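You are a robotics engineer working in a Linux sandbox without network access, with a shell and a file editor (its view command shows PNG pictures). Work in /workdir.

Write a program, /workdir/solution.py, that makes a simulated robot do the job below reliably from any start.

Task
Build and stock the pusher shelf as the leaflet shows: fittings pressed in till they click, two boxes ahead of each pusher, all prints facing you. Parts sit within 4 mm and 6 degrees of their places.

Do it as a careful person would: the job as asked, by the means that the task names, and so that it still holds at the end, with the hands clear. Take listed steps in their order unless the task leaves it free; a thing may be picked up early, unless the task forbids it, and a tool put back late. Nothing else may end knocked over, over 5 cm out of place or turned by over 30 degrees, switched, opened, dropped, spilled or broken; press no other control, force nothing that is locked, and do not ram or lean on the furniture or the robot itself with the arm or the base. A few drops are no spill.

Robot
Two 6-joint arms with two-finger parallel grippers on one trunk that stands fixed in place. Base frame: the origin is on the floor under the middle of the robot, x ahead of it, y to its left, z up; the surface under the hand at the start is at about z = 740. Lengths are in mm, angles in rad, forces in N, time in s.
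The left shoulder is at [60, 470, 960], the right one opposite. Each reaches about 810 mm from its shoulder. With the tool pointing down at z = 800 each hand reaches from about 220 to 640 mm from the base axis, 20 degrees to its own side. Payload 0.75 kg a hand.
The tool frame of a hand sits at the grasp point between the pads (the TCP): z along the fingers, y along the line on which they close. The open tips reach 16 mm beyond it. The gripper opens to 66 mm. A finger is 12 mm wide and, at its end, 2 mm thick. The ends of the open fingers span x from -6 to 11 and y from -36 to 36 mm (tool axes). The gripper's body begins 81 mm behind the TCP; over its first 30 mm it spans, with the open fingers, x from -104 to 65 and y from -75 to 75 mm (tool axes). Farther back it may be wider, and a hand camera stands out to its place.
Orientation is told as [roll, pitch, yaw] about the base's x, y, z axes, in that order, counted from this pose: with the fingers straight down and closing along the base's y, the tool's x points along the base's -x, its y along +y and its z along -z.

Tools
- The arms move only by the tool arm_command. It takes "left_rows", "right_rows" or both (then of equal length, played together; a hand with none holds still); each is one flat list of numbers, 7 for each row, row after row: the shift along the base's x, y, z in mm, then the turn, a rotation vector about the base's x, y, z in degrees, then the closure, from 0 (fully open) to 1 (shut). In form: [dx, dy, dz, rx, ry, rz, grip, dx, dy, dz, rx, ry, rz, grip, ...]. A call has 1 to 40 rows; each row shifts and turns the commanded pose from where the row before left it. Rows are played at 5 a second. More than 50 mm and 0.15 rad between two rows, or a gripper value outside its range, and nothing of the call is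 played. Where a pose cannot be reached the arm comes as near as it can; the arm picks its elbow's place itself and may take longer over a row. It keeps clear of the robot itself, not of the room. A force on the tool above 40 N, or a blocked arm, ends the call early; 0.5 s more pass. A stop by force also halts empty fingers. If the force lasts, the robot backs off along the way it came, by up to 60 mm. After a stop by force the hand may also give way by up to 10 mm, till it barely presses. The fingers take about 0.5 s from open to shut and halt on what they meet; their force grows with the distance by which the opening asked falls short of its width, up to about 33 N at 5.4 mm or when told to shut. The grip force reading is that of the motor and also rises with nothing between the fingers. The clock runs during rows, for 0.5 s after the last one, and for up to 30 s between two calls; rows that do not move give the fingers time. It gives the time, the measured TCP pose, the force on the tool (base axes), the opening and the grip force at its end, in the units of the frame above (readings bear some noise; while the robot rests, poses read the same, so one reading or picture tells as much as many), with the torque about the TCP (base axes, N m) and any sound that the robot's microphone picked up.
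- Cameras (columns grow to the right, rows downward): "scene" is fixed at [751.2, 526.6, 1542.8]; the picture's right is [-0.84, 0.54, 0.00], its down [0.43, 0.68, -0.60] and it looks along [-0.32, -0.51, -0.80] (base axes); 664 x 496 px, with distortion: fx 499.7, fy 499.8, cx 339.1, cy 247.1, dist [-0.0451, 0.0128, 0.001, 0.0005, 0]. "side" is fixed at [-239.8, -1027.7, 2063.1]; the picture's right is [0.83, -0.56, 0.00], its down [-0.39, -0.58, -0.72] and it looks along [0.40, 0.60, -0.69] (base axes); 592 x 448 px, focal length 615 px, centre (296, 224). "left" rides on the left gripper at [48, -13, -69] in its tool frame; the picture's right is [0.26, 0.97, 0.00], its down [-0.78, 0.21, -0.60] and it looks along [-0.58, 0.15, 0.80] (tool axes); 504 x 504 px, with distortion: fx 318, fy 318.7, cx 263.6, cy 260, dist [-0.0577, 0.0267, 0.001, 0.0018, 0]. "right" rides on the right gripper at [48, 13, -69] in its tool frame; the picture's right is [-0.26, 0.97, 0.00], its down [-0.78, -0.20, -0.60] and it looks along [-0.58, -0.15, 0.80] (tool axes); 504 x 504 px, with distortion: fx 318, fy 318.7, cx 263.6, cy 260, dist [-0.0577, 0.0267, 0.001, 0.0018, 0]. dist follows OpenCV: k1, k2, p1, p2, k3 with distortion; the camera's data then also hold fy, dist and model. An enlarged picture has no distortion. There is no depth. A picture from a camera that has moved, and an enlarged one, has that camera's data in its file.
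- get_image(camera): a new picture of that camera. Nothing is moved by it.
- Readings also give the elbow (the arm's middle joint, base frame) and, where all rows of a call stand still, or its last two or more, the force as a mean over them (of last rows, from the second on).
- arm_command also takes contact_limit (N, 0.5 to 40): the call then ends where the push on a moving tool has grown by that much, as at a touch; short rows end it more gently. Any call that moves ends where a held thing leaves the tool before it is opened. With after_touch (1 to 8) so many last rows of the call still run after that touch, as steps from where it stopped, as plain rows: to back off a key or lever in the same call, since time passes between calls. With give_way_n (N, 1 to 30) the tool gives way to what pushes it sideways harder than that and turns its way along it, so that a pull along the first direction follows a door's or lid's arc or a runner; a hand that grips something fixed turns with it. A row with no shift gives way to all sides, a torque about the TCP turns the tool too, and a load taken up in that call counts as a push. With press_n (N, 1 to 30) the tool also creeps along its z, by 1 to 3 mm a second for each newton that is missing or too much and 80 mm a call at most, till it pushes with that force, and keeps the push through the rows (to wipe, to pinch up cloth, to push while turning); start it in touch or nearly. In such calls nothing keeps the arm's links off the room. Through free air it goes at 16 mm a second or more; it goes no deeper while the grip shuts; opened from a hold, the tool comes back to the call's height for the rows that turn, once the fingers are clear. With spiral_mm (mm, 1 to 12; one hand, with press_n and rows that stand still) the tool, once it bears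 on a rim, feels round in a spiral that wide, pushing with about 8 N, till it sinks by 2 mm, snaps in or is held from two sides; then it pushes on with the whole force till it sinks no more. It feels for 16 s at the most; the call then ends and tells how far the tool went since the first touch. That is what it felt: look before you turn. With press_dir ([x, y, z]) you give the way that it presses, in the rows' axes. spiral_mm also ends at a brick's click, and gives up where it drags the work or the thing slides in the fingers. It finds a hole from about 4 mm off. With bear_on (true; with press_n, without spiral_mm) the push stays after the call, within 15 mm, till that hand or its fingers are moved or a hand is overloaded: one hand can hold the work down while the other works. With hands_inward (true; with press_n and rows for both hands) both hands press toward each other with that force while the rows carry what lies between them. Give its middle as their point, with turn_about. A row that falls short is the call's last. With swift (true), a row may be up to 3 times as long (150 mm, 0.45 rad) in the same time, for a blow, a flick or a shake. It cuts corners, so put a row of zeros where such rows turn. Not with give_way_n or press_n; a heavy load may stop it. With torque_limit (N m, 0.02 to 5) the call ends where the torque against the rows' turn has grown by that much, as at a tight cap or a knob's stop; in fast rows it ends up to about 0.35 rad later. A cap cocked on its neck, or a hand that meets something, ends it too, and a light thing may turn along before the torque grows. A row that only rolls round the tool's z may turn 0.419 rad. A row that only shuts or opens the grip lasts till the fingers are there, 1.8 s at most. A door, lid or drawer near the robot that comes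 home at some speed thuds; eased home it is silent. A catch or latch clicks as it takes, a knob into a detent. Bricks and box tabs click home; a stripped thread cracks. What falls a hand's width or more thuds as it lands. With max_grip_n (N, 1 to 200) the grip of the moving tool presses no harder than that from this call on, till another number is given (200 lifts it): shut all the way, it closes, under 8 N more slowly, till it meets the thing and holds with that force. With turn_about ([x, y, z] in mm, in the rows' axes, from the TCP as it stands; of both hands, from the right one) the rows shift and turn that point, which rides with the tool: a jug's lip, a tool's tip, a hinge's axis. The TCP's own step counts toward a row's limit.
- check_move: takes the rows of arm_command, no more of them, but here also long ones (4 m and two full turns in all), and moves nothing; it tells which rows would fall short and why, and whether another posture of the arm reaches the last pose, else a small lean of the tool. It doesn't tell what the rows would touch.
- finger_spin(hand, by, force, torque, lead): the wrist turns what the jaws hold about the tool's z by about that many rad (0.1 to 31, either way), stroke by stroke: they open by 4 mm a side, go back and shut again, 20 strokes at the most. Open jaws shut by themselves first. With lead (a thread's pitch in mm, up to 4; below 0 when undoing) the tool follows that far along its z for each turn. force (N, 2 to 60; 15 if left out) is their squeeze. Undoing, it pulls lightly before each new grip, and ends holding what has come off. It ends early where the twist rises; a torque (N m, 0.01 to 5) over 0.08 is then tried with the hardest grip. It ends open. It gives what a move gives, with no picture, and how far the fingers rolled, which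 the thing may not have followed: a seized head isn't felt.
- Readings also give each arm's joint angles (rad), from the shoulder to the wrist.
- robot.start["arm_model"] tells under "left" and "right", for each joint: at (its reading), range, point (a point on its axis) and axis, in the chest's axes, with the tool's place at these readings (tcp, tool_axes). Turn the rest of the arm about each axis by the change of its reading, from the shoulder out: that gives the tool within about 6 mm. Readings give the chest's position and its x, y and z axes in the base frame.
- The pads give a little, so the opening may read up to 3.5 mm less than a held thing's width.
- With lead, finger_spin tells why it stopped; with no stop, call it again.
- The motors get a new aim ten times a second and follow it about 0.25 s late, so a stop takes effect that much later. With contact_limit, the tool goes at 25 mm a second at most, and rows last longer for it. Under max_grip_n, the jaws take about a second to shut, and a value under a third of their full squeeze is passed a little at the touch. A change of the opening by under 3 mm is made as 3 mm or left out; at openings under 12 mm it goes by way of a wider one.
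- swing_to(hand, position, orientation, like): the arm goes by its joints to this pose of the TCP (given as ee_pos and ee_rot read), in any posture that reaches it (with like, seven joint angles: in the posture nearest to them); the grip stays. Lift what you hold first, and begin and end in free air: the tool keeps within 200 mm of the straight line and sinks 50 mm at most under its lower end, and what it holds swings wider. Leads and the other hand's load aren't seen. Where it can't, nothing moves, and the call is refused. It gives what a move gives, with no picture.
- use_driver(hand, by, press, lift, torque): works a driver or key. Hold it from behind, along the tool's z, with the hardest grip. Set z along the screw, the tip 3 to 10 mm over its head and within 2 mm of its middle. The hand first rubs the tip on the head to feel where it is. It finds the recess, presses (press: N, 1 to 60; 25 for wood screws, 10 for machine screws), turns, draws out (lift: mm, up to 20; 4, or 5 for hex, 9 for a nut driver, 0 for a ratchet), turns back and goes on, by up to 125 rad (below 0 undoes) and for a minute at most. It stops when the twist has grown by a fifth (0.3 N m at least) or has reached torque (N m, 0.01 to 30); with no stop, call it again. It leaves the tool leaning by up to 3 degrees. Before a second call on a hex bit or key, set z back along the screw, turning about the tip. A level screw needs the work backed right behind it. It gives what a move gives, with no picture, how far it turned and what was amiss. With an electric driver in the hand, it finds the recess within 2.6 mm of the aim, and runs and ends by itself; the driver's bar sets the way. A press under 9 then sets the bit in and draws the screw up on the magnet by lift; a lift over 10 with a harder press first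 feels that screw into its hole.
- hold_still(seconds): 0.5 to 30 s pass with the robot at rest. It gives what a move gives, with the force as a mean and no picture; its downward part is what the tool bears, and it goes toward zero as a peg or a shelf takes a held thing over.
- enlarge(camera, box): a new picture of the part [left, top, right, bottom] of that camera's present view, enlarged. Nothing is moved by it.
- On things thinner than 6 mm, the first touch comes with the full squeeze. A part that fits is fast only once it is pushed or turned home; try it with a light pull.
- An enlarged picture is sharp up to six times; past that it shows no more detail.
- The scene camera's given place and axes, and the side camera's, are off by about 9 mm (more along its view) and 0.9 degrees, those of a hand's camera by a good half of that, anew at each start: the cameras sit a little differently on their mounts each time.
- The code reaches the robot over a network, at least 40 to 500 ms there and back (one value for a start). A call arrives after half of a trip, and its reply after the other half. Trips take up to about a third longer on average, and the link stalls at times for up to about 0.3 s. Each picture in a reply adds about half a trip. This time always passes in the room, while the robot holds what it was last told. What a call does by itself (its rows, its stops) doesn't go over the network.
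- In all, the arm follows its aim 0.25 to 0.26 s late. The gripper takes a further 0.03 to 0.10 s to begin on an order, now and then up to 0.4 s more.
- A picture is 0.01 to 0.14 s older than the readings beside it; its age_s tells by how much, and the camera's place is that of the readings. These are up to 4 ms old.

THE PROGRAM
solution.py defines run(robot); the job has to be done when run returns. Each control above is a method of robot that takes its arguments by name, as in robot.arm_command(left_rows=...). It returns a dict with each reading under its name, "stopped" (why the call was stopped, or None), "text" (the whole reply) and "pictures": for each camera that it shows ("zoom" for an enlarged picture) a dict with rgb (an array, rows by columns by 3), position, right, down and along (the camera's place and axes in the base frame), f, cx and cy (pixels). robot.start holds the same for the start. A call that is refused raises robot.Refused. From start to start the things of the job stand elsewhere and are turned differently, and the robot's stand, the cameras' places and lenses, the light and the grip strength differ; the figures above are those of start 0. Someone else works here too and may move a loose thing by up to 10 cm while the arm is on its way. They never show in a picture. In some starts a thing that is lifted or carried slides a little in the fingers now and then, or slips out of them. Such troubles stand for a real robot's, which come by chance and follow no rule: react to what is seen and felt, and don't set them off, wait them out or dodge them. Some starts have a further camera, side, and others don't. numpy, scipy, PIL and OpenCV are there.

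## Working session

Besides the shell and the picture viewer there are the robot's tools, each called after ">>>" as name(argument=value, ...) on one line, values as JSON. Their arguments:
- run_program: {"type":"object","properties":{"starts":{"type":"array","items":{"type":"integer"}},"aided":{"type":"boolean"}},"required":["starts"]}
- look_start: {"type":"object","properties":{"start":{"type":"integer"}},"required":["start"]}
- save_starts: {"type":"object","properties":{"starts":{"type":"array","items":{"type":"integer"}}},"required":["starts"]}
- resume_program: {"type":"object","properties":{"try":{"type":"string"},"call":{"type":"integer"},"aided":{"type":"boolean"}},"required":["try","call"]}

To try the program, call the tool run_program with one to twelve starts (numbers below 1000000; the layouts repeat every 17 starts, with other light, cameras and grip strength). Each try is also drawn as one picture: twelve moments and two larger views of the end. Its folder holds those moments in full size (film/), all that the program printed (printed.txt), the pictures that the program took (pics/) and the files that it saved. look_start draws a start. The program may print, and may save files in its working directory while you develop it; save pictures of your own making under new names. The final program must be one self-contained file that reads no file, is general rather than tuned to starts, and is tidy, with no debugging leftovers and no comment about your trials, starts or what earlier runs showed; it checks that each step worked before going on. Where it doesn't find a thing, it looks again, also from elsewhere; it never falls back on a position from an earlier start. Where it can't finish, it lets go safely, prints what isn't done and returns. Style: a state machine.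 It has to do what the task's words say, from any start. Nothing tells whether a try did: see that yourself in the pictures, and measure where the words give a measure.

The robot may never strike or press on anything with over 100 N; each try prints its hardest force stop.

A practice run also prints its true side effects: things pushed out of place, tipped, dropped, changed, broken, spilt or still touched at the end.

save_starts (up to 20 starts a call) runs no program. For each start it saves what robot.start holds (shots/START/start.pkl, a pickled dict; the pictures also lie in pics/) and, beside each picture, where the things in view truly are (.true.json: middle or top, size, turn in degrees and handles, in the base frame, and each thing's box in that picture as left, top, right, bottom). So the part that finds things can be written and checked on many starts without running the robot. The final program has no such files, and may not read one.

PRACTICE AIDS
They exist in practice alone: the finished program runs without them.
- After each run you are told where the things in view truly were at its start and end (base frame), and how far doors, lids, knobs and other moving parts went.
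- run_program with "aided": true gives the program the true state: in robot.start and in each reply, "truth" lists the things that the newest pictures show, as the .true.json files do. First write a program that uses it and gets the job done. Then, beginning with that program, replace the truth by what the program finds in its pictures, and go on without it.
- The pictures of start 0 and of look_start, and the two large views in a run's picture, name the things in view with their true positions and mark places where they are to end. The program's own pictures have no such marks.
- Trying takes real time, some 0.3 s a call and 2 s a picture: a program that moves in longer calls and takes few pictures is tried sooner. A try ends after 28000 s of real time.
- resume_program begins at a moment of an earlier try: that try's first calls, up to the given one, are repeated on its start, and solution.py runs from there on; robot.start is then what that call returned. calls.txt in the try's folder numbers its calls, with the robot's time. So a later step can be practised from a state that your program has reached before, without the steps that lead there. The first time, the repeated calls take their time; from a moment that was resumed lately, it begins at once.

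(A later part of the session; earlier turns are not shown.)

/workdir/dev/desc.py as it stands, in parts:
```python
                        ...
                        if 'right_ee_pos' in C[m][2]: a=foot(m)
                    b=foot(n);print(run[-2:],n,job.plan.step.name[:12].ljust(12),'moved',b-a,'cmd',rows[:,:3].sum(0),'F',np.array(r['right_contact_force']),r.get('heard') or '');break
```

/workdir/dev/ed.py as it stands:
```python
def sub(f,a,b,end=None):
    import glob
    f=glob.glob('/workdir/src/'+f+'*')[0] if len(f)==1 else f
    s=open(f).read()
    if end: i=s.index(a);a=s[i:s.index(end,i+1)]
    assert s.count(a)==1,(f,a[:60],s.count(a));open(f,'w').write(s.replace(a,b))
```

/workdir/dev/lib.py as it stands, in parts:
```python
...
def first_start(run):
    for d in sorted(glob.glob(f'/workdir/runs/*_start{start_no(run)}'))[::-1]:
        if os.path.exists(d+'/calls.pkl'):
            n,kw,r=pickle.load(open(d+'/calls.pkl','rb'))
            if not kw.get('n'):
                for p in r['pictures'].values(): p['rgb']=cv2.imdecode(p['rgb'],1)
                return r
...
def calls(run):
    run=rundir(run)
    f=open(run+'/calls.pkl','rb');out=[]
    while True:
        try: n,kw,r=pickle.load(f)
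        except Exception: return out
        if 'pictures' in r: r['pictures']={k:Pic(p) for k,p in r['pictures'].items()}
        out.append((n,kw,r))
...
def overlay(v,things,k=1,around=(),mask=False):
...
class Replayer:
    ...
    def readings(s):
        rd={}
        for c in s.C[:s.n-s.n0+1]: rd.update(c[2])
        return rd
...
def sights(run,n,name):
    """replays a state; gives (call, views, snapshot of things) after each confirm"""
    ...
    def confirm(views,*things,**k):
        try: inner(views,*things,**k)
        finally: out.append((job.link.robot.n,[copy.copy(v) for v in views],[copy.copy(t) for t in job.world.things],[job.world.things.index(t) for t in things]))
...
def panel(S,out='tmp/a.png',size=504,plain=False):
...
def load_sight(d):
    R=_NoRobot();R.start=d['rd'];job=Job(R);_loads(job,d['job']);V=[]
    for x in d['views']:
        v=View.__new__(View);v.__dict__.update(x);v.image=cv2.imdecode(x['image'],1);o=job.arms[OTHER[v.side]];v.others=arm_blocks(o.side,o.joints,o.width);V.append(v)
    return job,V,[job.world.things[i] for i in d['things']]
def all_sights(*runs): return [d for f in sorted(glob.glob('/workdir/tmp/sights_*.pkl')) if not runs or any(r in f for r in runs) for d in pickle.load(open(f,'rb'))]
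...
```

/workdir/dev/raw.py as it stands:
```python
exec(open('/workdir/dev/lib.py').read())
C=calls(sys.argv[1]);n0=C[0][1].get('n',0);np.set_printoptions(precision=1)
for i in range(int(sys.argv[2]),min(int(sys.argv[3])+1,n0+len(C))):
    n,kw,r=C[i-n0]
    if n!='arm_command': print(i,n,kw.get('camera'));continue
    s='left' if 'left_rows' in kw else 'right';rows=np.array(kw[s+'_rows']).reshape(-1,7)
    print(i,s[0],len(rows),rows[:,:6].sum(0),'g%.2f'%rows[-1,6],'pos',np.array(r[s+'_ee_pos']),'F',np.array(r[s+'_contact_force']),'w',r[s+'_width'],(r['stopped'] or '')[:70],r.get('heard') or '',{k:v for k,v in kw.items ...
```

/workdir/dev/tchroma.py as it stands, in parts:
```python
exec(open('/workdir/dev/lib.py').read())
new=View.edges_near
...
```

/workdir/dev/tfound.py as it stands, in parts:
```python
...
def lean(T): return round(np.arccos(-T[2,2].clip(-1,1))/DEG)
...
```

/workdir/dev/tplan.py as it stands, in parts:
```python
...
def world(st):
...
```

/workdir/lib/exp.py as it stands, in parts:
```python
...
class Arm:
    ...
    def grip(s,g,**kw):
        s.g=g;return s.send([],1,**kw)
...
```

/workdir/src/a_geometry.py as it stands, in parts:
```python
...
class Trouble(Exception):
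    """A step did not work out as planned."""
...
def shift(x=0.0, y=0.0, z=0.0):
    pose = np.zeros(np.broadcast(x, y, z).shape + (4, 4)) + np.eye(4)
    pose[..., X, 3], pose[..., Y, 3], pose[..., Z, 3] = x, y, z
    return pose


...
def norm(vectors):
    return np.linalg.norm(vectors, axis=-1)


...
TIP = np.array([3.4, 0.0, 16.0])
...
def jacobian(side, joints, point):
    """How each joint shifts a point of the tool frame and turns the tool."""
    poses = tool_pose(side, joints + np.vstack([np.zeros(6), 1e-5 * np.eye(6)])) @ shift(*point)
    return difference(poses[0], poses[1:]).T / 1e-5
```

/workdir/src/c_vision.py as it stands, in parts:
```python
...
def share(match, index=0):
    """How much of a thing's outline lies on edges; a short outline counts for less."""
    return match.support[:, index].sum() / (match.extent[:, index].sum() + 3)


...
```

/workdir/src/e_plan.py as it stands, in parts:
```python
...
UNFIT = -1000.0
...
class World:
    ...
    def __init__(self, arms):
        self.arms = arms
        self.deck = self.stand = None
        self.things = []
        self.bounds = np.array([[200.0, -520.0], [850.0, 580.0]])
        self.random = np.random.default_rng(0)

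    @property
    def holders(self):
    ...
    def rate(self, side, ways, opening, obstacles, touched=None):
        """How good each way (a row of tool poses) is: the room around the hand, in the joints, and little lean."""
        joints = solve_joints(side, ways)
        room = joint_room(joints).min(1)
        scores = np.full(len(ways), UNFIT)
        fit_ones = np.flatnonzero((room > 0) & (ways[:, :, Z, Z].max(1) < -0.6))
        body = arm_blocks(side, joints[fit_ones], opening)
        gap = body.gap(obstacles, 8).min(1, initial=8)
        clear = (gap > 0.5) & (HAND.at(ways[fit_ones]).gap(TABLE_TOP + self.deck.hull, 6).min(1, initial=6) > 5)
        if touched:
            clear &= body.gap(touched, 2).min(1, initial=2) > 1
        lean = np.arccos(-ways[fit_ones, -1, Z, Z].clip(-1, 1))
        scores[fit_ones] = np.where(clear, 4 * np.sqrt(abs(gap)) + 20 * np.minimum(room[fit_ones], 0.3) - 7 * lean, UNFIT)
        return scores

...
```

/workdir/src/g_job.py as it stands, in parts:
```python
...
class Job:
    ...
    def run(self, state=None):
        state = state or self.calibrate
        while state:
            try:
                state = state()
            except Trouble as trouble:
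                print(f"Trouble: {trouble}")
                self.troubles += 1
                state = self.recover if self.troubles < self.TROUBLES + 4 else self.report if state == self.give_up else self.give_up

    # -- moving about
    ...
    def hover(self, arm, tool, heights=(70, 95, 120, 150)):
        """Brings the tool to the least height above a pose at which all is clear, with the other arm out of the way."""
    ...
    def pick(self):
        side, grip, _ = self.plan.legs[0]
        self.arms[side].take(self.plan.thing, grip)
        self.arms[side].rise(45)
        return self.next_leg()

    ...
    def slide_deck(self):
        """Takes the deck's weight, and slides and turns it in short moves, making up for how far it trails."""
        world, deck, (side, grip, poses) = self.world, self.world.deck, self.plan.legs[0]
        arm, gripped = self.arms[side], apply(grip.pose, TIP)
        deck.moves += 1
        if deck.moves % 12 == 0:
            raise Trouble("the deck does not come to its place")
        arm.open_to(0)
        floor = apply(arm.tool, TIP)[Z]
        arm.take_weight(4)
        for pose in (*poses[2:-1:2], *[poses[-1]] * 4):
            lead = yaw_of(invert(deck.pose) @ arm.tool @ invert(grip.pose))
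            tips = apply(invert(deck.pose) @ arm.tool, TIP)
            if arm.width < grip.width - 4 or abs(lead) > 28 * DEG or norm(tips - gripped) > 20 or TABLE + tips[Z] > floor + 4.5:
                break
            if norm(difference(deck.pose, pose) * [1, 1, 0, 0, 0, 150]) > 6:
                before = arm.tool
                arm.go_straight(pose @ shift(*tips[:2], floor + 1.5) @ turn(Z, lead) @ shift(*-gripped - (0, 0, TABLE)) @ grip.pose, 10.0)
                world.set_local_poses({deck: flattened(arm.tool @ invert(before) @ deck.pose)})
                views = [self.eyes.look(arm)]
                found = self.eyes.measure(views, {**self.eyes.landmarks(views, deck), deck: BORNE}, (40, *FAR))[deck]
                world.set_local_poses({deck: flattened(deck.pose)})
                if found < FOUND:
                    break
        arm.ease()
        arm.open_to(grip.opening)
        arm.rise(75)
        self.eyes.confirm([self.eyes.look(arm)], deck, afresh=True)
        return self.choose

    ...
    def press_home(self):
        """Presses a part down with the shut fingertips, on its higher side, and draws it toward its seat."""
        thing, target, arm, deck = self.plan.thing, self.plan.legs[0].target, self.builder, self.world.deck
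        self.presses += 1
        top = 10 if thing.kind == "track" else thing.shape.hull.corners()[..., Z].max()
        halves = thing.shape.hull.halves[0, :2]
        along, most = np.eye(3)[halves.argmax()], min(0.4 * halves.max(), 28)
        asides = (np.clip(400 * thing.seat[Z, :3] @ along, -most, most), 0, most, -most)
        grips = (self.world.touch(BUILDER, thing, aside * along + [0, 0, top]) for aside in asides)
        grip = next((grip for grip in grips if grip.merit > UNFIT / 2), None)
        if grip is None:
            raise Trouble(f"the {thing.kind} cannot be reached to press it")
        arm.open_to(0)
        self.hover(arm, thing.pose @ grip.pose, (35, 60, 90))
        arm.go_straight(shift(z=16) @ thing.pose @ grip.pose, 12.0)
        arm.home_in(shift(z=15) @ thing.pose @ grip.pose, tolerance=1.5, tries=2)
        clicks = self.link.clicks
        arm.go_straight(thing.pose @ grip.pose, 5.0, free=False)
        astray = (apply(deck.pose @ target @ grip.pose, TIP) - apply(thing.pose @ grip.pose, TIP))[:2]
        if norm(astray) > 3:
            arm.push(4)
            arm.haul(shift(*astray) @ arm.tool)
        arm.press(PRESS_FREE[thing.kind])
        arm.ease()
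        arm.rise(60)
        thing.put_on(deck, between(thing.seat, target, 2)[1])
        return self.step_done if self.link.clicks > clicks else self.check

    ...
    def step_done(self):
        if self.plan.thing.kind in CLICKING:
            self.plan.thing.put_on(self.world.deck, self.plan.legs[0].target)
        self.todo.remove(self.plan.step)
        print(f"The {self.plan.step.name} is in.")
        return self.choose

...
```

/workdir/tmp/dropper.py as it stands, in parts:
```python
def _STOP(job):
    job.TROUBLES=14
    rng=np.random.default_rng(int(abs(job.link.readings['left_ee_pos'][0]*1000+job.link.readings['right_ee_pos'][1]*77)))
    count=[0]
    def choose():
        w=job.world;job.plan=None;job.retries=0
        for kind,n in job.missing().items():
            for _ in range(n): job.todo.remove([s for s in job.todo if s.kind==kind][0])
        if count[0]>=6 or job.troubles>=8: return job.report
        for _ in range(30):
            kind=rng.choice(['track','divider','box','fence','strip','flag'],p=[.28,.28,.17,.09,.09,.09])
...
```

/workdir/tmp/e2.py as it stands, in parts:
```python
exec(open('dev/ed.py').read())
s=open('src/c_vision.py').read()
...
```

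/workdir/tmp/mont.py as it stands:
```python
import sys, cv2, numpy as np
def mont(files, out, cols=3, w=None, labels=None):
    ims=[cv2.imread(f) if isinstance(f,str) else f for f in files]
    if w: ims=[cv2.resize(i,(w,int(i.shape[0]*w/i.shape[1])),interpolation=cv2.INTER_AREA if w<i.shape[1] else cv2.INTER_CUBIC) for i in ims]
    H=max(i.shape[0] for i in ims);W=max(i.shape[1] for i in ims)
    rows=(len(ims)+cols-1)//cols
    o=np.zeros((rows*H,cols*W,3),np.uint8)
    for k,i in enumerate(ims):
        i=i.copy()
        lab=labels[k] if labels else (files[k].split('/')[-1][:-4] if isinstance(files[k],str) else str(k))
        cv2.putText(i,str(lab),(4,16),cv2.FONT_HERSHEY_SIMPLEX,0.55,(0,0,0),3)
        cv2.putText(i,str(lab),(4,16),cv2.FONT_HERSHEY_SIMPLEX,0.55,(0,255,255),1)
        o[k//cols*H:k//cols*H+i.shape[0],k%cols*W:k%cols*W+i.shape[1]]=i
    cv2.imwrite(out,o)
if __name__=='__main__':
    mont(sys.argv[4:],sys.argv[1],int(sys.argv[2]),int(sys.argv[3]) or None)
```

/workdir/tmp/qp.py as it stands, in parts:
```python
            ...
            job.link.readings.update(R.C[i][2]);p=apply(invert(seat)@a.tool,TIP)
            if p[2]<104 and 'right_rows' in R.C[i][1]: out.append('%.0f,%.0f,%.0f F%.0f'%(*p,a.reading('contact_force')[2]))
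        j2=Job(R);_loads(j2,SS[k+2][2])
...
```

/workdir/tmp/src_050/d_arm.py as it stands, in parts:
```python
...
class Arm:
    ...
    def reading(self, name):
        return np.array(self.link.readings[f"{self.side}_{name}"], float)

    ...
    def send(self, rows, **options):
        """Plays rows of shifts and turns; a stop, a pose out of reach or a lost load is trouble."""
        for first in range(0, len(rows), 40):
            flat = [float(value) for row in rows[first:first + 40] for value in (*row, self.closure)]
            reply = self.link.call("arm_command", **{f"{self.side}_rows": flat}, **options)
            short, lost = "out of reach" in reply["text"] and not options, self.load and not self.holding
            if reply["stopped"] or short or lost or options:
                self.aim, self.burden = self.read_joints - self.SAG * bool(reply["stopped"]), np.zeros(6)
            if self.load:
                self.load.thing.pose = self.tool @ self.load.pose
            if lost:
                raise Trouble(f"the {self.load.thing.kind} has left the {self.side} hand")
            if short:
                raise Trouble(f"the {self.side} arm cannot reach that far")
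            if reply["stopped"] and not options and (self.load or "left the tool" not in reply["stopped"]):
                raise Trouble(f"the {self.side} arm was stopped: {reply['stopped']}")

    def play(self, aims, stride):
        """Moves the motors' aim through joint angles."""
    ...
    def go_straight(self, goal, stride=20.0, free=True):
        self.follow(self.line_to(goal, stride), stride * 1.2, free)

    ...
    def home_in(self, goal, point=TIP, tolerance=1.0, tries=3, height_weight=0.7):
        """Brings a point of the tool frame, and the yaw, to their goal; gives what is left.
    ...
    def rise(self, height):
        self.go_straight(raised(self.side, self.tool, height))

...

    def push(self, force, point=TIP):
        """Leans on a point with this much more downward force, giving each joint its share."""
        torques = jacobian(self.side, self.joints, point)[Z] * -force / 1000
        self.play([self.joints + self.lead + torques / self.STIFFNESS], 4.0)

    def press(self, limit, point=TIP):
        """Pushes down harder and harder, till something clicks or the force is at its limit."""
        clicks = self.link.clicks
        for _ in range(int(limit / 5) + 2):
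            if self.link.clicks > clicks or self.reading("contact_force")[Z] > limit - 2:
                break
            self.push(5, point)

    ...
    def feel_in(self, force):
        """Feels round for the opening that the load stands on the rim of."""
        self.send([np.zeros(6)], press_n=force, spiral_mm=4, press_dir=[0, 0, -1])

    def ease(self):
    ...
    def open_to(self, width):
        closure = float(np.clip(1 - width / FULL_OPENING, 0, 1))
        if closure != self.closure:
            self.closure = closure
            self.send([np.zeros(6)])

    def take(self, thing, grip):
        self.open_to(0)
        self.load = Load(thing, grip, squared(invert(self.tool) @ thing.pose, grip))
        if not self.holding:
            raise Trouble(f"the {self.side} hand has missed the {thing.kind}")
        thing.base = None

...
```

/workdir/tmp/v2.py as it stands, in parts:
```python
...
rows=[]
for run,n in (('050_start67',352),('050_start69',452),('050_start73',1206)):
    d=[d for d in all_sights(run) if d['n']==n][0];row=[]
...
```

```bash
cd /workdir; export OMP_NUM_THREADS=1; cat > tmp/v3.py <<'EOF'
exec(open('/workdir/dev/lib.py').read())
C=calls('050_start67')
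for i in (552,1251,564): print(i,C[i][2]['text'][:700].replace('\n',' | '),'\n',C[i][2]['stopped'],'\n')
# how far off is the count after a spiral without stop: compare the summed rows with the pose reached after the next free move
import os
for d in sorted(glob.glob('/workdir/runs/04[5-9]_*')+glob.glob('/workdir/runs/05*_*')):
    run=os.path.basename(d)
    if not os.path.exists(d+'/calls.pkl'): continue
    C=calls(run)
    for i,(n,kw,r) in enumerate(C):
        if n=='arm_command' and 'spiral_mm' in kw:
            p=np.array(r['right_ee_pos']);s=np.zeros(3)
            for j in range(i+1,min(i+30,len(C))):
                n2,k2,r2=C[j]
                if n2!='arm_command' or 'right_rows' not in k2: continue
                if r2['stopped'] or 'spiral_mm' in k2: break
                s+=np.array(k2['right_rows']).reshape(-1,7)[:,:3].sum(0)
                if r2['right_ee_pos'][2]>p[2]+25: print(run,i,bool(r['stopped']),'F',r['right_contact_force'],'lag',(p+s-r2['right_ee_pos']).round());break
EOF
python3 tmp/v3.py
```

```text
552 time: 1010.8 | left_ee_pos: [403.1, 94.1, 971.2] | left_ee_rot: [0.129, -0.407, -1.315] | left_contact_force: [-0.5, 0.4, 0.1] | left_mean force: [-0.6, 0.6, 0.13] | left_torque: [0.0, 0.0, 0.03] | left_width: 65.9 | left_finger_force: 0.0 | left_joint angles: [0.799, 0.276, 0.0, 1.564, 0.105, 0.888, -0.539] | left_elbow: [157.0, 371.0, 1233.0] | right_ee_pos: [461.1, -36.4, 800.4] | right_ee_rot: [-0.024, -0.389, 0.112] | right_contact_force: [4.9, -4.3, 10.6] | right_mean force: [1.69, -2.31, 8.88] | right_torque: [-0.01, 0.2, 0.17] | right_width: 1.9 | right_finger_force: 32.1 | right_joint angles: [0.923, 0.862, 0.0, 1.14, -0.375, 0.918, 1.012] | right_elbow: [221.2, -257.8, 1110.0] | right joints allow a turn about the tool 
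 None 

1251 time: 2214.3 | left_ee_pos: [220.9, -62.3, 897.7] | left_ee_rot: [0.232, -0.717, -0.934] | left_contact_force: [0.5, 2.3, -0.8] | left_mean force: [-0.03, 0.83, 0.64] | left_torque: [-0.03, -0.01, -0.02] | left_width: 66.0 | left_finger_force: 0.2 | left_joint angles: [1.466, 0.511, 0.0, 1.578, -0.89, 0.738, 1.204] | left_elbow: [81.0, 272.2, 1192.8] | right_ee_pos: [394.8, -168.0, 775.7] | right_ee_rot: [-0.071, 0.068, 1.707] | right_contact_force: [-1.7, -1.2, 4.0] | right_mean force: [-2.24, -2.41, 9.07] | right_torque: [0.08, -0.03, -0.02] | right_width: 8.8 | right_finger_force: 32.2 | right_joint angles: [0.777, 0.613, 0.0, 1.676, -0.133, 0.843, -0.846] | right_elbow: [218.0, -315.1, 1171.1] | right joints allow a turn abo 
 stopped in row 1 (right hand): it sank and bears again, or is held from two sides; the commanded pose is now the measured one 

564 time: 1027.5 | left_ee_pos: [403.0, 93.9, 970.8] | left_ee_rot: [0.129, -0.407, -1.316] | left_contact_force: [0.0, 0.0, 1.1] | left_torque: [0.0, 0.0, 0.0] | left_width: 65.9 | left_finger_force: 0.0 | left_joint angles: [0.799, 0.276, 0.0, 1.564, 0.105, 0.888, -0.539] | left_elbow: [157.1, 370.2, 1232.1] | right_ee_pos: [444.1, -24.0, 823.8] | right_ee_rot: [0.258, -0.111, -0.754] | right_contact_force: [0.0, -0.2, -2.0] | right_torque: [-0.01, -0.06, 0.09] | right_width: 0.0 | right_finger_force: 25.1 | right_joint angles: [0.904, 0.813, 0.0, 1.124, -0.159, 0.962, 1.717] | right_elbow: [220.2, -267.2, 1123.0] | right joints allow a turn about the tool's z of: [1.222, -4.712] | chest position: [0.0, -0.0, 959.9] | chest axes:  
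 stopped in row 8 (right hand): the held thing left the tool; the commanded pose is now the measured one 

045_start1 240 False F [9.0, 1.6, 5.8] lag [25. -7. 28.]
045_start1 269 False F [-3.1, 0.1, 8.6] lag [ 4. 15. 28.]
045_start1 300 False F [9.0, 6.5, 7.3] lag [15. 10. 25.]
045_start1 356 False F [5.3, 4.6, 9.6] lag [11.  8. 28.]
045_start1 383 False F [10.4, 12.1, 5.4] lag [ 7. 22. 23.]
045_start1 414 False F [0.4, 8.6, 9.0] lag [ 0. 28. 24.]
045_start13 156 False F [-2.1, -2.2, 8.5] lag [ 3.  5. 23.]
045_start2 222 False F [13.7, 12.2, 6.5] lag [11. 18. 30.]
045_start2 252 False F [7.6, 4.6, 6.3] lag [ 9.  3. 21.]
045_start2 349 False F [-5.3, -3.4, 7.9] lag [ 1. 11. 28.]
045_start2 627 False F [0.2, 2.0, 9.4] lag [ 5. 10. 22.]
045_start2 943 False F [1.8, -1.4, 10.4] lag [14.  7. 27.]
045_start2 979 False F [-3.7, -3.4, 10.2] lag [ 6.  8. 25.]
045_start2 1003 False F [-1.6, -2.6, 10.2] lag [ 9.  7. 23.]
045_start2 1046 True F [0.9, 1.0, 5.7] lag [ 5.  4. 12.]
045_start6 466 False F [-4.5, -7.3, 9.0] lag [ 16. -10.  23.]
045_start6 838 False F [-2.7, -3.2, 10.1] lag [ 9.  4. 23.]
045_start6 867 True F [0.2, -1.0, 1.6] lag [ 3.  3. 12.]
045_start6 899 False F [-2.7, -4.8, 7.6] lag [13. -1. 22.]
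045_start6 951 False F [5.6, 12.2, 3.9] lag [-0. 25. 19.]
045_start6 1037 False F [-3.3, 0.0, 8.1] lag [ 7.  9. 21.]
046_start19 590 False F [-6.7, -6.5, 10.2] lag [ 5. -1. 23.]
046_start31 466 False F [13.8, 10.2, 4.5] lag [13.  8. 28.]
046_start32 557 False F [-6.8, -5.7, 11.3] lag [ 2.  7. 24.]
046_start32 598 False F [-3.1, -3.3, 9.9] lag [ 7.  2. 20.]
046_start32 643 True F [3.1, 3.5, 2.9] lag [ 6.  0. 12.]
046_start32 1039 True F [0.8, 1.4, 3.1] lag [1. 2. 8.]
048_start51 229 False F [5.0, 3.9, 7.9] lag [14.  1. 25.]
048_start52 592 True F [-3.0, -4.0, 2.1] lag [-2. -0.  8.]
048_start54 502 False F [0.9, 2.0, 6.7] lag [ 9.  8. 23.]
048_start54 696 False F [-2.5, -1.4, 6.8] lag [ 5.  5. 23.]
048_start54 726 False F [1.7, 6.9, 7.9] lag [ 4. 16. 23.]
048_start55 927 True F [-0.3, -0.3, 4.9] lag [ 4.  1. 11.]
048_start58 263 False F [-4.6, -9.4, 13.3] lag [11. -1. 29.]
048_start58 906 True F [-1.2, -1.0, 6.0] lag [ 3.  3. 10.]
048_start62 436 False F [-4.3, 1.8, 10.9] lag [ 4. 19. 31.]
048_start62 520 False F [-3.3, -2.1, 4.7] lag [ 5.  6. 23.]
048_start65 990 False F [-0.8, -1.5, 7.1] lag [ 6.  4. 22.]
048_start65 1085 True F [1.2, 0.7, 3.5] lag [ 5.  2. 11.]
050_start67 387 False F [12.7, 7.3, 4.8] lag [18.  7. 27.]
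050_start67 1251 True F [-1.7, -1.2, 4.0] lag [ 2.  4. 11.]
050_start69 1082 True F [-0.2, -0.5, 3.1] lag [ 4.  3. 10.]
050_start71 218 False F [12.6, 12.6, 4.5] lag [10. 14. 24.]
050_start73 1289 True F [-0.4, 0.7, 5.6] lag [ 6. -1. 10.]
050_start74 1039 True F [1.3, 0.8, 4.1] lag [4. 3. 9.]
050_start81 236 False F [-5.4, -7.4, 12.0] lag [ 9.  3. 30.]
050_start81 921 True F [1.7, 0.1, 5.9] lag [ 3. -2.  8.]
```

```bash
cd /workdir; python3 - <<'EOF'
exec(open('dev/ed.py').read())
sub('d','''            short, lost = "out of reach" in reply["text"] and not options, self.load and not self.holding
            if reply["stopped"] or short or lost or options:''','''            short, lost = "out of reach" in reply["text"] and not options, self.load and not self.holding
            expected = options or self.burden.any() and "left the tool" in str(reply["stopped"])
            if reply["stopped"] or short or lost or options:''')
sub('d','''            if reply["stopped"] and not options and (self.load or "left the tool" not in reply["stopped"]):''','''            if reply["stopped"] and not expected:''')
sub('d','''    def push(self, force, point=TIP):
        """Leans on a point with this much more downward force, giving each joint its share."""
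        torques = jacobian(self.side, self.joints, point)[Z] * -force / 1000
        self.play([self.joints + self.lead + torques / self.STIFFNESS], 4.0)

    def press(self, limit, point=TIP):
        """Pushes down harder and harder, till something clicks or the force is at its limit."""
        clicks = self.link.clicks
        for _ in range(int(limit / 5) + 2):
            if self.link.clicks > clicks or self.reading("contact_force")[Z] > limit - 2:
                break
''','''    def strain(self, force, point=TIP):
        """How far each motor has to aim beyond its joint for a point to press down with this force."""
        return jacobian(self.side, self.joints, point)[Z] * -force / 1000 / self.STIFFNESS

    def push(self, force, point=TIP):
        """Leans on a point with this much more downward force."""
        self.play([self.joints + self.lead + self.strain(force, point)], 4.0)

    def press(self, limit, point=TIP):
        """Pushes down harder and harder, till something clicks, the force is at its limit or the tool slides off."""
        clicks, start = self.link.clicks, self.tool
        for _ in range(int(limit / 5) + 2):
            if self.link.clicks > clicks or self.reading("contact_force")[Z] > limit - 2 or norm((self.tool - start)[:3, 3]) > 18:
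                break
''')
sub('d','''        """Feels round for the opening that the load stands on the rim of."""
        self.send([np.zeros(6)], press_n=force, spiral_mm=4, press_dir=[0, 0, -1])
''','''        """Feels round for the opening that the load stands on the rim of; if it finds none, the push stays."""
        self.send([np.zeros(6)], press_n=force, spiral_mm=4, press_dir=[0, 0, -1])
        if not self.link.readings["stopped"]:
            self.aim = self.aim + self.strain(force + 4)
''')
sub('g','''        arm.open_to(0)
        self.hover(arm, thing.pose @ grip.pose, (35, 60, 90))
        arm.go_straight(shift(z=16) @ thing.pose @ grip.pose, 12.0)
        arm.home_in(shift(z=15) @ thing.pose @ grip.pose, tolerance=1.5, tries=2)
''','''        self.hover(arm, thing.pose @ grip.pose, (35, 60, 90))
        arm.open_to(0)
        arm.go_straight(shift(z=16) @ thing.pose @ grip.pose, 12.0)
        if norm(arm.home_in(shift(z=15) @ thing.pose @ grip.pose, tolerance=1.5, tries=3)[:2]) > 4:
            raise Trouble(f"the fingertips do not get over the {thing.kind}")
''')
EOF
sed -n 276,356p runs/050_start73/log.txt | cut -c1-200 | sed 's/  */ /g' | grep -v " 6.. measure" | awk 'NR<36 || /reach|take|TROUBLE/'
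```

```text
 447 push F [ 0.8 -0.3 8.9] tip [ 592.9 -129.4 786.4]
 448 push F [ 0.7 0.9 13. ] tip [ 592.7 -129.8 786.2]
 heard snap
 449 push F [ 5. 3.6 14.3] tip [ 592.7 -129.4 785.7]
 450 ease F [ 1.9 2.5 -0.1] tip [ 592.7 -128.7 785.2]
[453 t=914] step_done 
[453 t=914] choose 
[453 t=914] reach divider divider 3 score 16 at [337.9 393.7 745.7] legs [('left', 44, 90), ('right', 2.4, 15)]
 try 80 [1.9 0.1 0. ] 456 measure di79 te84 d=[-1.5 -0.1 0. -0. 0. 0.1] drift [ 0 0 0 5 1 -2] 0.1s
 458 measure di84 te78 d=[ 1.3 1.8 0. 0. 0. -0.3] drift [ 0 -1 0 0 2 -1] 0.1s
 459 home_in 1 moves left [-0.2 -1.3 0.6]
 461 home_in 1 moves left [-0.6 -0.7 0.2]
 464 ease F [-0.4 0.2 0.6] tip [327.4 445.1 742.2]
 464 touch_down F [-0.4 0.2 0.6] tip [327.4 445.1 742.2]
[464 t=932] pick 
 TROUBLE in pick the left hand has missed the divider
[465 t=937] recover 
[468 t=942] search 
 476 measure or67 st65 st63 d=[ 2.7 1.4 0. 0. 0. -0.4] drift [ 0 1 1 1 1 -2] [ 0 1 1 1 1 -2] 0.1s
 476 measure pu80 d=[-0.1 -1.1 0. 0. 0. 0. ] drift [ 0 1 1 3 -2 1] [ 0 1 1 3 -2 1] 0.0s
 476 measure te70 st65 d=[-3.6 0.7 0. 0. 0. -0.6] drift [ 0 0 3 -1 -1 -1] [ 0 0 3 -1 -1 -1] [ 0 0 3 -1 -1 -1] 0.1s
 476 measure di71 d=[-1.5 0.7 0. 0. 0. 0.3] drift [ 0 2 2 -1 -2 0] [ 0 2 2 -1 -2 0] [ 0 2 2 -1 -2 0] 0.1s
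[476 t=959] choose 
[476 t=959] reach divider divider 3 score 16 at [337.1 395.3 745.7] legs [('left', 44, 90), ('right', 2.4, 15)]
 try 81 [ 2.7 -0.1 0. ] 479 measure di81 te82 d=[-1.3 -0.1 0. -0. 0. 0.1] drift [ 0 -1 0 5 1 -2] 0.1s
 481 measure di85 te79 d=[ 0.8 0.5 0. -0. 0. -0.3] drift [ 0 -1 0 -1 3 -1] 0.1s
 482 home_in 1 moves left [ 0.1 0.2 -0.7]
 483 home_in 0 moves left [-1. -0.3 -1.2]
 486 ease F [-0.2 0. -0.3] tip [327.5 445. 742. ]
 486 touch_down F [-0.2 0. -0.3] tip [327.5 445. 742. ]
[486 t=977] pick 
 TROUBLE in pick the left hand has missed the divider
[487 t=983] recover 
[490 t=988] search 
 498 measure or71 st58 st73 d=[0.1 1.1 0. 0. 0. 0. ] drift [ 0 2 0 -1 1 2] [ 0 2 0 -1 1 2] 0.1s
[498 t=1005] reach divider divider 3 score 16 at [337.3 395.6 745.7] legs [('left', 44, 90), ('right', 2.4, 15)]
 TROUBLE in pick the left hand has missed the divider
[520 t=1054] reach divider divider 3 score 16 at [337.8 395.1 745.7] legs [('left', 44, 90), ('right', 2.4, 15)]
 TROUBLE in pick the left hand has missed the divider
[543 t=1104] reach divider divider 3 score 16 at [337.2 394.5 745.7] legs [('left', 44, 90), ('right', 2.4, 15)]
 TROUBLE in pick the left hand has missed the divider
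[564 t=1153] reach divider divider 3 score 15 at [336.5 396.4 745.7] legs [('left', 44, 90), ('right', 2.4, 23)]
```

```bash
cd /workdir; export OMP_NUM_THREADS=1; python3 dev/raw.py 050_start73 459 466 | cut -c1-250;python3 dev/raw.py 050_start73 572 578 | cut -c1-250; sed -n 356,372p runs/050_start73/log.txt | cut -c1-200 | sed 's/  */ /g'; cat > tmp/v3.py <<'EOF'
exec(open('/workdir/dev/lib.py').read())
S=sights('050_start73',453,'reach')
panel(S,size=504,plain=True)
EOF
python3 tmp/v3.py
```

```text
459 l 2 [ 0.4  1.1 -2.9  0.4  0.  -0.2] g0.09 pos [321.5 439.5 773.6] F [0.1 0.6 2.6] w 59.8   
460 l 4 [  6.3  -1.8 -15.1  -0.6  -0.6   0.2] g0.09 pos [324.8 438.3 757.8] F [-1.4 -0.6  1.5] w 59.8   
461 l 3 [-8.   0.1 -2.1  0.4  0.9 -0.4] g0.09 pos [321.9 439.3 756.6] F [ 1.6 -0.5  1.3] w 59.8   
462 l 2 [ 0.4  0.3 -3.3  0.  -0.1  0.2] g0.09 pos [321.5 439.5 754.7] F [-1.9 -1.5  8.9] w 59.4   
463 l 2 [-0.3  0.3 -1.9  0.1  0.2 -0.3] g0.09 pos [321.7 439.6 754.6] F [-2.9 -1.5 13.8] w 59.4   
464 l 2 [ 5.4 -0.8  7.1 -0.3 -1.1  0.1] g0.09 pos [321.6 439.3 754.8] F [-0.4  0.2  0.6] w 59.6   
465 l 1 [0. 0. 0. 0. 0. 0.] g1.00 pos [319.7 439.5 754.8] F [-4.  -0.9 -1.2] w 48.2   
466 l 1 [0. 0. 0. 0. 0. 0.] g0.12 pos [318.7 439.2 755.1] F [-0.5 -0.4  0.3] w 58.1   
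572 l 2 [-0.  -0.4 -4.  -0.1  0.2 -0. ] g0.09 pos [325.2 434.  755.6] F [-6.7  4.4 19.1] w 59.0   
573 l 2 [ 6.3  2.1  6.5 -0.1 -1.4  0. ] g0.09 pos [324.8 433.9 755.8] F [-3.8  1.1  3.3] w 59.6   
574 l 1 [0. 0. 0. 0. 0. 0.] g1.00 pos [321.1 433.4 756. ] F [-7.8  4.2  7.6] w 43.8   
575 l 5 [-1.  -1.1 50.2 -0.1 -0.8 -1.6] g1.00 pos [323.1 432.8 803.4] F [-1.   1.1 -3.5] w 43.6   
576 l 22 [  41.8 -372.3  116.   -30.4   63.7    0.3] g1.00 pos [371.1  65.4 917.2] F [-3.9  2.4  1. ] w 43.6   
577 r 1 [0. 0. 0. 0. 0. 0.] g0.60 pos [ 568.  -137.2  867.8] F [-0.8 -1.6  0.3] w 26.6   
578 r 40 [-218.9  124.5  123.2  120.    44.3 -182.1] g0.60 pos [ 349.   -11.2 1000.7] F [-1.  -1.3  1.5] w 26.6   
 try 81 [ 2.4 -1.6 0. ] 567 measure di81 d=[ 0.2 -0. 0. 0. 0. 0. ] drift [ 0 -1 0 1 3 1] 0.0s
 569 measure di86 d=[ 0.3 0.3 0. -0. -0. 0.1] drift [ 0 -1 0 1 3 1] 0.0s
 570 home_in 1 moves left [-0.5 0.4 -1.1]
 571 home_in 0 moves left [0.2 1. 1.3]
 573 ease F [-3.8 1.1 3.3] tip [328.3 427.9 743. ]
 573 touch_down F [-3.8 1.1 3.3] tip [328.3 427.9 743. ]
[573 t=1171] pick 
 574 take width 43.8 tip [324.4 427.4 743.1]
[575 t=1175] hand_over 
 try 65 [ 4.1 3.3 -0.8] try 57 [3.7 1.7 1.9] try 53 [ 3.2 4.4 -0.7] try 42 [3.7 2.3 2.1] try 64 [6.6 6.7 1.9] try 65 [ 1.8 -0.5 -3.1] try 64 [ 0.8 -3.8 -4.5] 58
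 583 measure di61 fl63 d=[-0.1 0.9 -2. 0. -0. 0. ] drift [ 1 3 3 0 -1 -2] [-6 0 3 -3 7 5] hand [-3.2 0.5 4.8 3.4 -0.3 -2.5] 0.1s
 584 home_in 1 moves left [0.9 0.7 1.2]
 585 home_in 0 moves left [ 0.3 -0.3 0.1]
 586 take width 2.2 tip [385.2 27.3 933.7]
[588 t=1204] insert 
 try 59 [-0.7 4. 0. ] try 27 [0. 0. 0.] try 38 [-1.5 -6.7 0. ] try 59 [-0. -9.8 0. ] try 47 [-5.3 13.9 0. ] try 24 [0. 0. 0.] try 31 [-1.9 5.3 0. ] try
[593 t=1220] fit_in 
```

View /workdir/tmp/a.png

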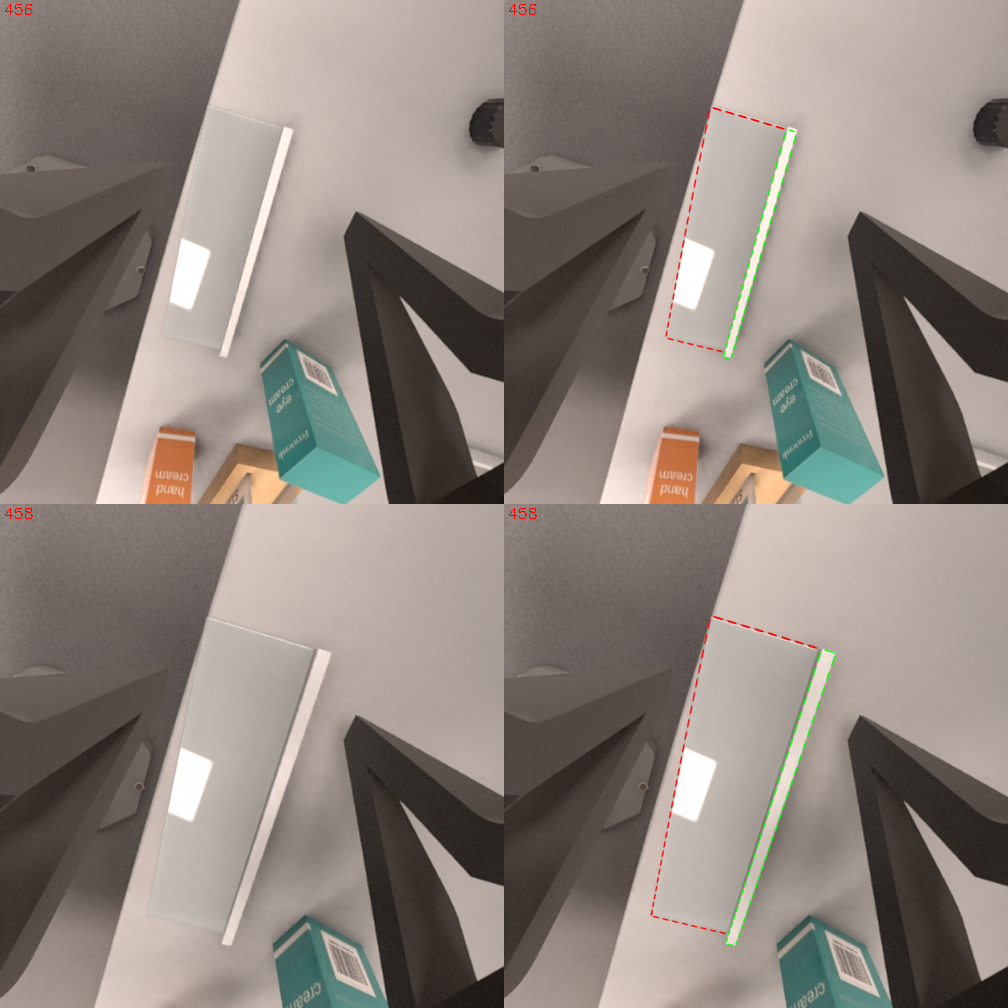

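```bash
cd /workdir; python3 - <<'EOF'
exec(open('dev/ed.py').read())
sub('g','''        side, grip, _ = self.plan.legs[0]
        self.arms[side].take(self.plan.thing, grip)
        self.arms[side].rise(45)
''','''        """Shuts the fingers, easing them upward if one catches on an edge below the thing, and lifts it."""
        side, grip, _ = self.plan.legs[0]
        arm = self.arms[side]
        arm.open_to(0)
        for _ in range(4):
            if arm.width > grip.width + 2.5:
                arm.go_straight(shift(z=1) @ arm.tool, 4.0)
        arm.take(self.plan.thing, grip)
        arm.rise(45)
''')
sub('g','''                self.troubles += 1
                state = self.recover if''','''                self.troubles += 1
                self.world.setbacks += 1
                state = self.recover if''')
sub('g','''        self.todo.remove(self.plan.step)
''','''        self.todo.remove(self.plan.step)
        self.world.setbacks = 0
''')
sub('e','''        self.random = np.random.default_rng(0)
''','''        self.random = np.random.default_rng(0)
        self.setbacks = 0
''')
sub('e','''        """How good each way (a row of tool poses) is: the room around the hand, in the joints, and little lean."""''','''        """How good each way (a row of tool poses) is: the room around the hand, in the joints, and little lean.

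        After repeated setbacks chance has a say, so that the same way is not tried over and over.
        """''')
sub('e','''- 7 * lean, UNFIT)
        return scores''','''- 7 * lean, UNFIT)
        return scores + self.random.normal(0, 0.7 * np.clip(self.setbacks - 1, 0, 3), len(scores))''')
EOF
python3 dev/brief.py 050_start69 925 1060 1;  python3 dev/brief.py 050_start73 1150 1270 1; grep -n "score\b.*UNFIT\|UNFIT" src/e_plan.py | grep -v "UNFIT / 2" | cut -c1-170
```

```text
 h2 h1
 931:pick 932 take width 1.8 tip [335.8 155.5 772.8]
 933:insert
 937:fit_in h5 S[-0.1 -3 13.8 16 1.9 0.5] h0 S[-4.1 -2.4 13.8 12.2 1.9 0.7] h1 S[-0.9 -2.4 14.6 13.7 0.4 0.1] h1 S[-0.5 -0.5 9.1 13.6 -0.1 0.4] h2 S[-2 1 11.6 13.9 2.4 -0.6] h1 S[0 -3.1 14.1 13.6 0.7 -0.2] h2 S[-0.2 -2 12.3 13.8 0.7 -0.4] P11@30.3 S[-5.7 0.5 7.9 14.7 3.7 1.1] h2 S[-1.9 1.6 15 15.8 0.2 1.1] h3 S[5.6 -6.8 14.8 12.1 -0.1 -2.2] h0 S[2.5 -0.9 12.7 14.2 -1.4 0.1] h6 S[-3.6 0.4 6.9 13.5 1.3 0.6] h1 S[5.8 -0.7 11.7 14 -1.7 -0.6] h3 S[-2.5 -3.2 11.9 13.1 3.5 0.3] h2 S[4.1 -2 14.8 14.5 1.6 0.2] h1 S[4.1 1.3 7.8 14 -1.6 0.4] !!fit_in the price strip does not go in
 1022:recover
 1023:insert
 1028:fit_in h1 S[-1.2 -4.1 15.7 13.5 0.7 -0.1] h2 S[-0.4 -1.8 14.7 14 0.6 -0.3] P11@29.4 S[0.5 0.6 3.7 14.4 -0.5 -1.4]
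 1045:check S[-0.8 1.1 1.4 1.2 0.3 0.5]
[1050 t=1813] reach flag flag score 25 [(right, 10, 0)] h2 h0
 1060:pick
 S[-1 7.6 11.9 14.7 -0.1 -0.2] !!fit_in the price strip does not go in
 1151:recover
 1152:insert
 1156:fit_in h3 S[1.7 -2.2 13 13.1 -0.6 -0.5] h2 S[0.5 -2.2 13.1 13.6 -0.4 0] S[-2.1 -4.8 7.9 12.8 2.1 0.7] h1 S[3.8 -7.3 12.4 14.9 -0.7 -1] h6 S[1.1 -2 12.7 13.7 -0.6 0] S[-3.9 -2.1 12.2 14.2 1.3 0.6] h6 S[2.7 -2.1 16.5 13 -0.4 0.2] h1 S[6.5 -2 15.6 13.4 -1.7 -0.2] h3 S[-2.2 -2.7 16.4 13.9 2.2 -0.2] h6 !!fit_in the right arm was stopped: stopped in row 7 (right h
 1214:recover
 1215:review
 1225:fit_in h3 S[-0.1 -10.1 13 14.1 -1 -0.3] h0 S[0.3 4.3 12.4 14.4 1 0.4] h4 S[0.1 -1.3 13.4 13.9 -0.3 0.2] P11@36.9 S[-0.8 1.4 4.5 13.1 -0.4 0.2]
 1250:check S[-0.5 0.9 1.6 1.3 0 -0.1]
[1255 t=2468] reach flag flag score 22 [(right, 10, 0)] h2 h3
 1268:pick 1269 take width 8.8 tip [405.6 -13.3 758.8]
 1270:insert
9:UNFIT = -1000.0
104:        scores = np.full(len(ways), UNFIT)
112:        scores[fit_ones] = np.where(clear, 4 * np.sqrt(abs(gap)) + 20 * np.minimum(room[fit_ones], 0.3) - 7 * lean, UNFIT)
180:            scores += UNFIT * (across > 0.45)
198:            scores.append(np.full(len(tools), UNFIT))
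212:        scores = [np.full(len(family.pose), UNFIT) for family in GRIPS[thing.kind]]
246:        best = Plan(UNFIT, thing, None, [])
277:        best = Plan(UNFIT, thing, None, [])
306:        return UNFIT, None
339:        return max(plans, key=lambda plan: plan.score, default=Plan(UNFIT, thing, step, []))
347:        plans = [Plan(UNFIT, None, None, [])]
441:            scores += 14 * counts / len(poses) + family.merit[usable] - askew / 8 + UNFIT * (counts < min(4, len(poses)))
444:                      for k in np.flatnonzero(scores > UNFIT / 4)]
```

```bash
cd /workdir; export OMP_NUM_THREADS=1; python3 dev/brief.py 050_start69 933 975 2 | cut -c1-220; python3 dev/raw.py 050_start69 937 966 | grep -v "get_image\|enlarge" | cut -c1-150; cat > tmp/v3.py <<'EOF'
exec(open('/workdir/dev/lib.py').read())
S=[d for d in all_sights('050_start69') if d['n'] in(945,947,1032)]
print([d['n'] for d in all_sights('050_start69') if d['n']>930])
ims=[]
for d in [d for d in all_sights('050_start69') if 940<d['n']<950][:2]+[d for d in all_sights('050_start69') if 1029<d['n']][:1]:
    job,V,T=load_sight(d);job.world.setbacks=0;job.eyes.confirm(V,*T,**d['kw'])
    ims.append(np.vstack([cv2.resize(overlay(v,[T[-1]],1,[t for t in job.world.things if t is not T[-1]]),(504,504)) for v in V]))
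cv2.imwrite('/workdir/tmp/a.png',np.hstack(ims))
EOF
python3 tmp/v3.py
```

```text
 933:insert
   try 52 [-1.4 1.4 0] try 29 [0 0 0] try 30 [4.5 2.4 0] try 52 [-1.6 -12.4 0] try 52 [-1.3 15.1 0] try 52 [-1.1 28.9 0] try 29 [0 0 0] try 52 [11.4 1.3 0] try 52 [-14.2 1.5 0] try 69 [-1.3 -3.9 6.5] try
 937:fit_in h5[-0.2 0.3 1.1]
   945 measure de42 st61 st59 fe73 fl49 di14 di0 di52 tr1 tr0 tr0 di34 d=[1.4 1.2 0 0 0 0.3] drift [0 1 1 0 1 -1] [0 0 1 4 8 1] hand [1.1 0 -8.8 1.2 0.1 -0.8] 0.6s
   try 37 [-0.2 0.6 0] try 29 [0 0 0] try 40 [2.5 -0.6 0] try 37 [-2.3 -13.7 0] try 45 [1.8 14.5 0] try 39 [2.8 1.9 0] try 32 [1.3 3.2 0] try 39 [5.8 -0.8 0] try 36 [-3.9 -1 0] 945 measure de43 st62 st57 S[-0.1 -3 13.8 1
   948 measure de43 st73 st50 fe74 fl63 di16 di0 di51 tr3 tr0 tr0 di33 d=[-0.7 -1 0 0 0 -0.2] drift [-1 0 0 1 4 0] [1 0 1 4 6 0] hand [-0.5 -0.2 -8 -0.4 -2.3 -0.2] 0.6s
   try 40 [3.2 3.4 0] try 32 [-0.4 2.5 0] try 35 [2.9 0.2 0] try 38 [0 -13.1 0] try 41 [3.1 16.4 0] try 39 [4.1 3.3 0] try 20 [0 0 0] try 38 [8.4 -1.5 0] try 43 [-11.1 0.9 0] 948 measure de42 st72 st50 f S[-4.1 -2.4 13.8
   952 measure de39 st72 st57 fe72 fl51 di13 di0 di51 tr6 tr0 tr0 di44 d=[0.5 0.9 0 0 0 -0.1] drift [-3 0 1 -2 3 0] [0 -1 1 1 7 0] hand [-1.2 -0.4 -7.9 0 -3.8 -0.3] 0.7s
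   try 40 [0.1 0.6 0] try 34 [-0.7 0 0] try 35 [-1.8 -1.9 0] try 37 [-1.4 -14.6 0] try 34 [1.5 13.3 0] try 36 [0.3 0.2 0] try 26 [0 0 0] try 34 [7.6 -3.4 0] try 32 [-10.1 0.9 0] 952 measure de40 st71 st5 S[-0.9 -2.4 14.6
   957 measure de41 st75 st65 fe71 fl55 di14 di0 di52 tr9 tr0 tr0 di36 d=[0.5 0.4 0 0 0 0] drift [-2 2 1 -1 -2 0] [0 -1 1 3 7 2] hand [0 0.1 -9 -0.9 -3.4 -1] 0.7s
   try 36 [-0.1 1.1 0] try 30 [-0.3 -0.1 0] try 30 [-0.5 -0.5 0] try 39 [0.7 -12.2 0] try 39 [1.3 13.4 0] try 34 [2.6 3.3 0] try 23 [0 0 0] try 33 [8.2 -2.2 0] try 39 [-10.4 1.2 0] 957 measure de41 st75  S[-0.5 -0.5 9.1 
   962 measure de44 st79 st59 fe56 fl47 di14 di0 di54 tr12 tr0 tr0 di34 d=[-0.4 0 0 0 0 0] drift [-3 2 1 0 0 2] [1 2 2 3 0 0] hand [-0.5 -0.2 -6.2 0.1 -5.1 -0.7] 0.7s
   try 42 [0.1 0.9 0] try 39 [0.9 1.5 0] try 41 [0.7 0.6 0] try 42 [1.2 -11.5 0] try 44 [0.1 13.2 0] try 38 [2.3 4.3 0] try 26 [0 0 0] try 31 [5.2 0.2 0] try 41 [-11.4 1.7 0] 962 measure de44 st78 st58 f S[-2 1 11.6 13.9
   966 measure de44 st73 st63 fe73 fl64 di13 di0 di53 tr13 tr0 tr0 di38 d=[1 1.5 0 0 0 0.1] drift [-2 0 1 0 3 1] [0 -2 0 1 9 0] hand [-0.8 -0.5 -5.8 -0.2 -6 -0.3] 0.7s
   try 34 [-2.4 -1.8 0] try 31 [-0.3 0.1 0] try 37 [1.4 -0.6 0] try 34 [-2.5 -14.6 0] try 36 [-1.6 11.4 0] try 33 [-0.1 1.6 0] try 24 [0 0 0] try 34 [6.1 0.2 0] try 41 [-11 1.2 0] 966 measure de44 st74 s S[0 -3.1 14.1 13
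   970 measure de43 st74 st62 fe74 fl58 di13 di0 di49 tr5 tr0 tr0 di39 d=[0.2 0 0 0 0 0.1] drift [-2 0 1 -1 3 0] [0 -1 1 2 8 0] hand [-0.9 -0.5 -5.5 -0.3 -6.2 -0.4] 0.7s
   try 38 [-1.2 -0.6 0] try 30 [-2.2 -1.6 0] try 37 [-0.2 -0.5 0] try 37 [-1.9 -14.4 0] try 44 [1.5 13.1 0] try 30 [0.9 1.7 0] try 24 [0 0 0] try 31 [6.4 -0.3 0] try 31 [-3.4 -4.6 0] 970 measure de43 st7 S[-0.2 -2 12.3 1
   975 measure de40 st76 st68 fe56 fl48 di17 di0 di54 tr12 tr0 tr0 di29 d=[0.8 -0.8 0 0 0 -0.2] drift [0 -3 -2 2 -2 1] [-1 2 1 3 1 2] hand [-0.1 -0.1 -6.5 -0.6 -8.5 -1] 0.8s
   try 42 [0.6 2.3 0] try 36 [-0.1 0.2 0] try 38 [3.5 -6.1 0] try 41 [0.8 -11.3 0] try 36 [-3.2 10.1 0] try 36 [0.2 2.2 0] try 26 [0 0 0] try 32 [4.4 0 0] try 41 [-12.3 0.9 0] 975 measure de37 st73 st68  S[-5.7 0.5 7.9 1
938 r 15 [  -3.9    6.7 -146.5   -1.2    0.4    1.5] g1.00 pos [397.8 -94.7 796.1] F [0.5 1.1 2.7] w 1.8   
939 r 2 [ 1.2  0.6 -1.2  0.3 -0.3 -0.1] g1.00 pos [398.5 -93.7 794. ] F [-0.5  0.   1.8] w 1.8   
940 r 2 [ 0.3 -0.9 -0.8 -0.2  0.1 -0.4] g1.00 pos [398.7 -94.3 792.7] F [-0.8 -0.8  1.5] w 1.8   
941 r 2 [-0.  0.  0.  0.  0.  0.] g1.00 pos [398.7 -94.3 792.5] F [-0.7 -1.3  1.3] w 1.8   
942 r 2 [-0.  -0.2 -0.1 -0.1  0.  -0. ] g1.00 pos [397.2 -95.2 791.4] F [-2.5 -2.2  0.5] w 1.8   
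943 r 2 [ 0.8  0.2  0.4  0.2 -0.  -0.4] g1.00 pos [398.8 -95.5 791.4] F [-0.1 -1.  -0.3] w 1.8   
946 r 3 [ 4.7  2.9  3.1 -1.8  1.7 -0.5] g1.00 pos [400.6 -94.4 792.6] F [-3.6 -3.8  1.1] w 1.8   
949 r 3 [-1.4 -3.5  9.8 -1.3 -2.4 -1. ] g1.00 pos [401.3 -96.2 794.2] F [ 3.3  1.5 -3.6] w 1.8   
950 r 3 [ -3.7  -3.5 -14.9  -1.4   1.5   0. ] g1.00 pos [400.  -97.2 793.2] F [ 0.6 -0.2  1.8] w 1.8   
953 r 2 [ 0.5 -0.6  0.5 -0.2 -0.1 -0.1] g1.00 pos [399.8 -97.6 792.4] F [0.  0.2 2.8] w 1.8   
954 r 8 [ 8.7  1.9 -9.4  0.7 -0.7 -0.1] g1.00 pos [402.5 -95.9 787.4] F [-9.  -7.1 14.6] w 1.8   
955 r 3 [-1.5  2.3 12.9  0.7 -0.4  0.1] g1.00 pos [402.3 -95.7 787.3] F [0.9 1.9 0.6] w 1.8   
958 r 3 [ 2.1 -0.1 13.6  0.2 -0.5 -0.6] g1.00 pos [401.5 -96.  796.1] F [ 1.   1.3 -3.8] w 1.8   
959 r 4 [ -3.1  -2.8 -16.7  -1.    1.3  -0.2] g1.00 pos [402.8 -96.  793.2] F [-1.7 -0.9  3.6] w 1.8   
960 r 2 [-1.5  0.2 -0.7  0.1  0.6 -0.2] g1.00 pos [401.7 -95.9 792.7] F [-2.8 -1.3  4.1] w 1.8   
963 r 4 [-0.3  5.9 18.8 -1.2 -1.4  0.3] g1.00 pos [399.6 -98.5 792.9] F [ 0.3  0.1 -2.9] w 1.8   
964 r 2 [-0.4  0.9  0.3  0.3 -0.   0.4] g1.00 pos [399.3 -96.3 794.1] F [ 0.8  0.8 -3. ] w 1.8   
[937, 945, 948, 952, 957, 962, 966, 970, 975, 981, 987, 990, 1001, 1005, 1011, 1016, 1022, 1028, 1032, 1036, 1041, 1054, 1057, 1066, 1072, 1075, 1081]
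```

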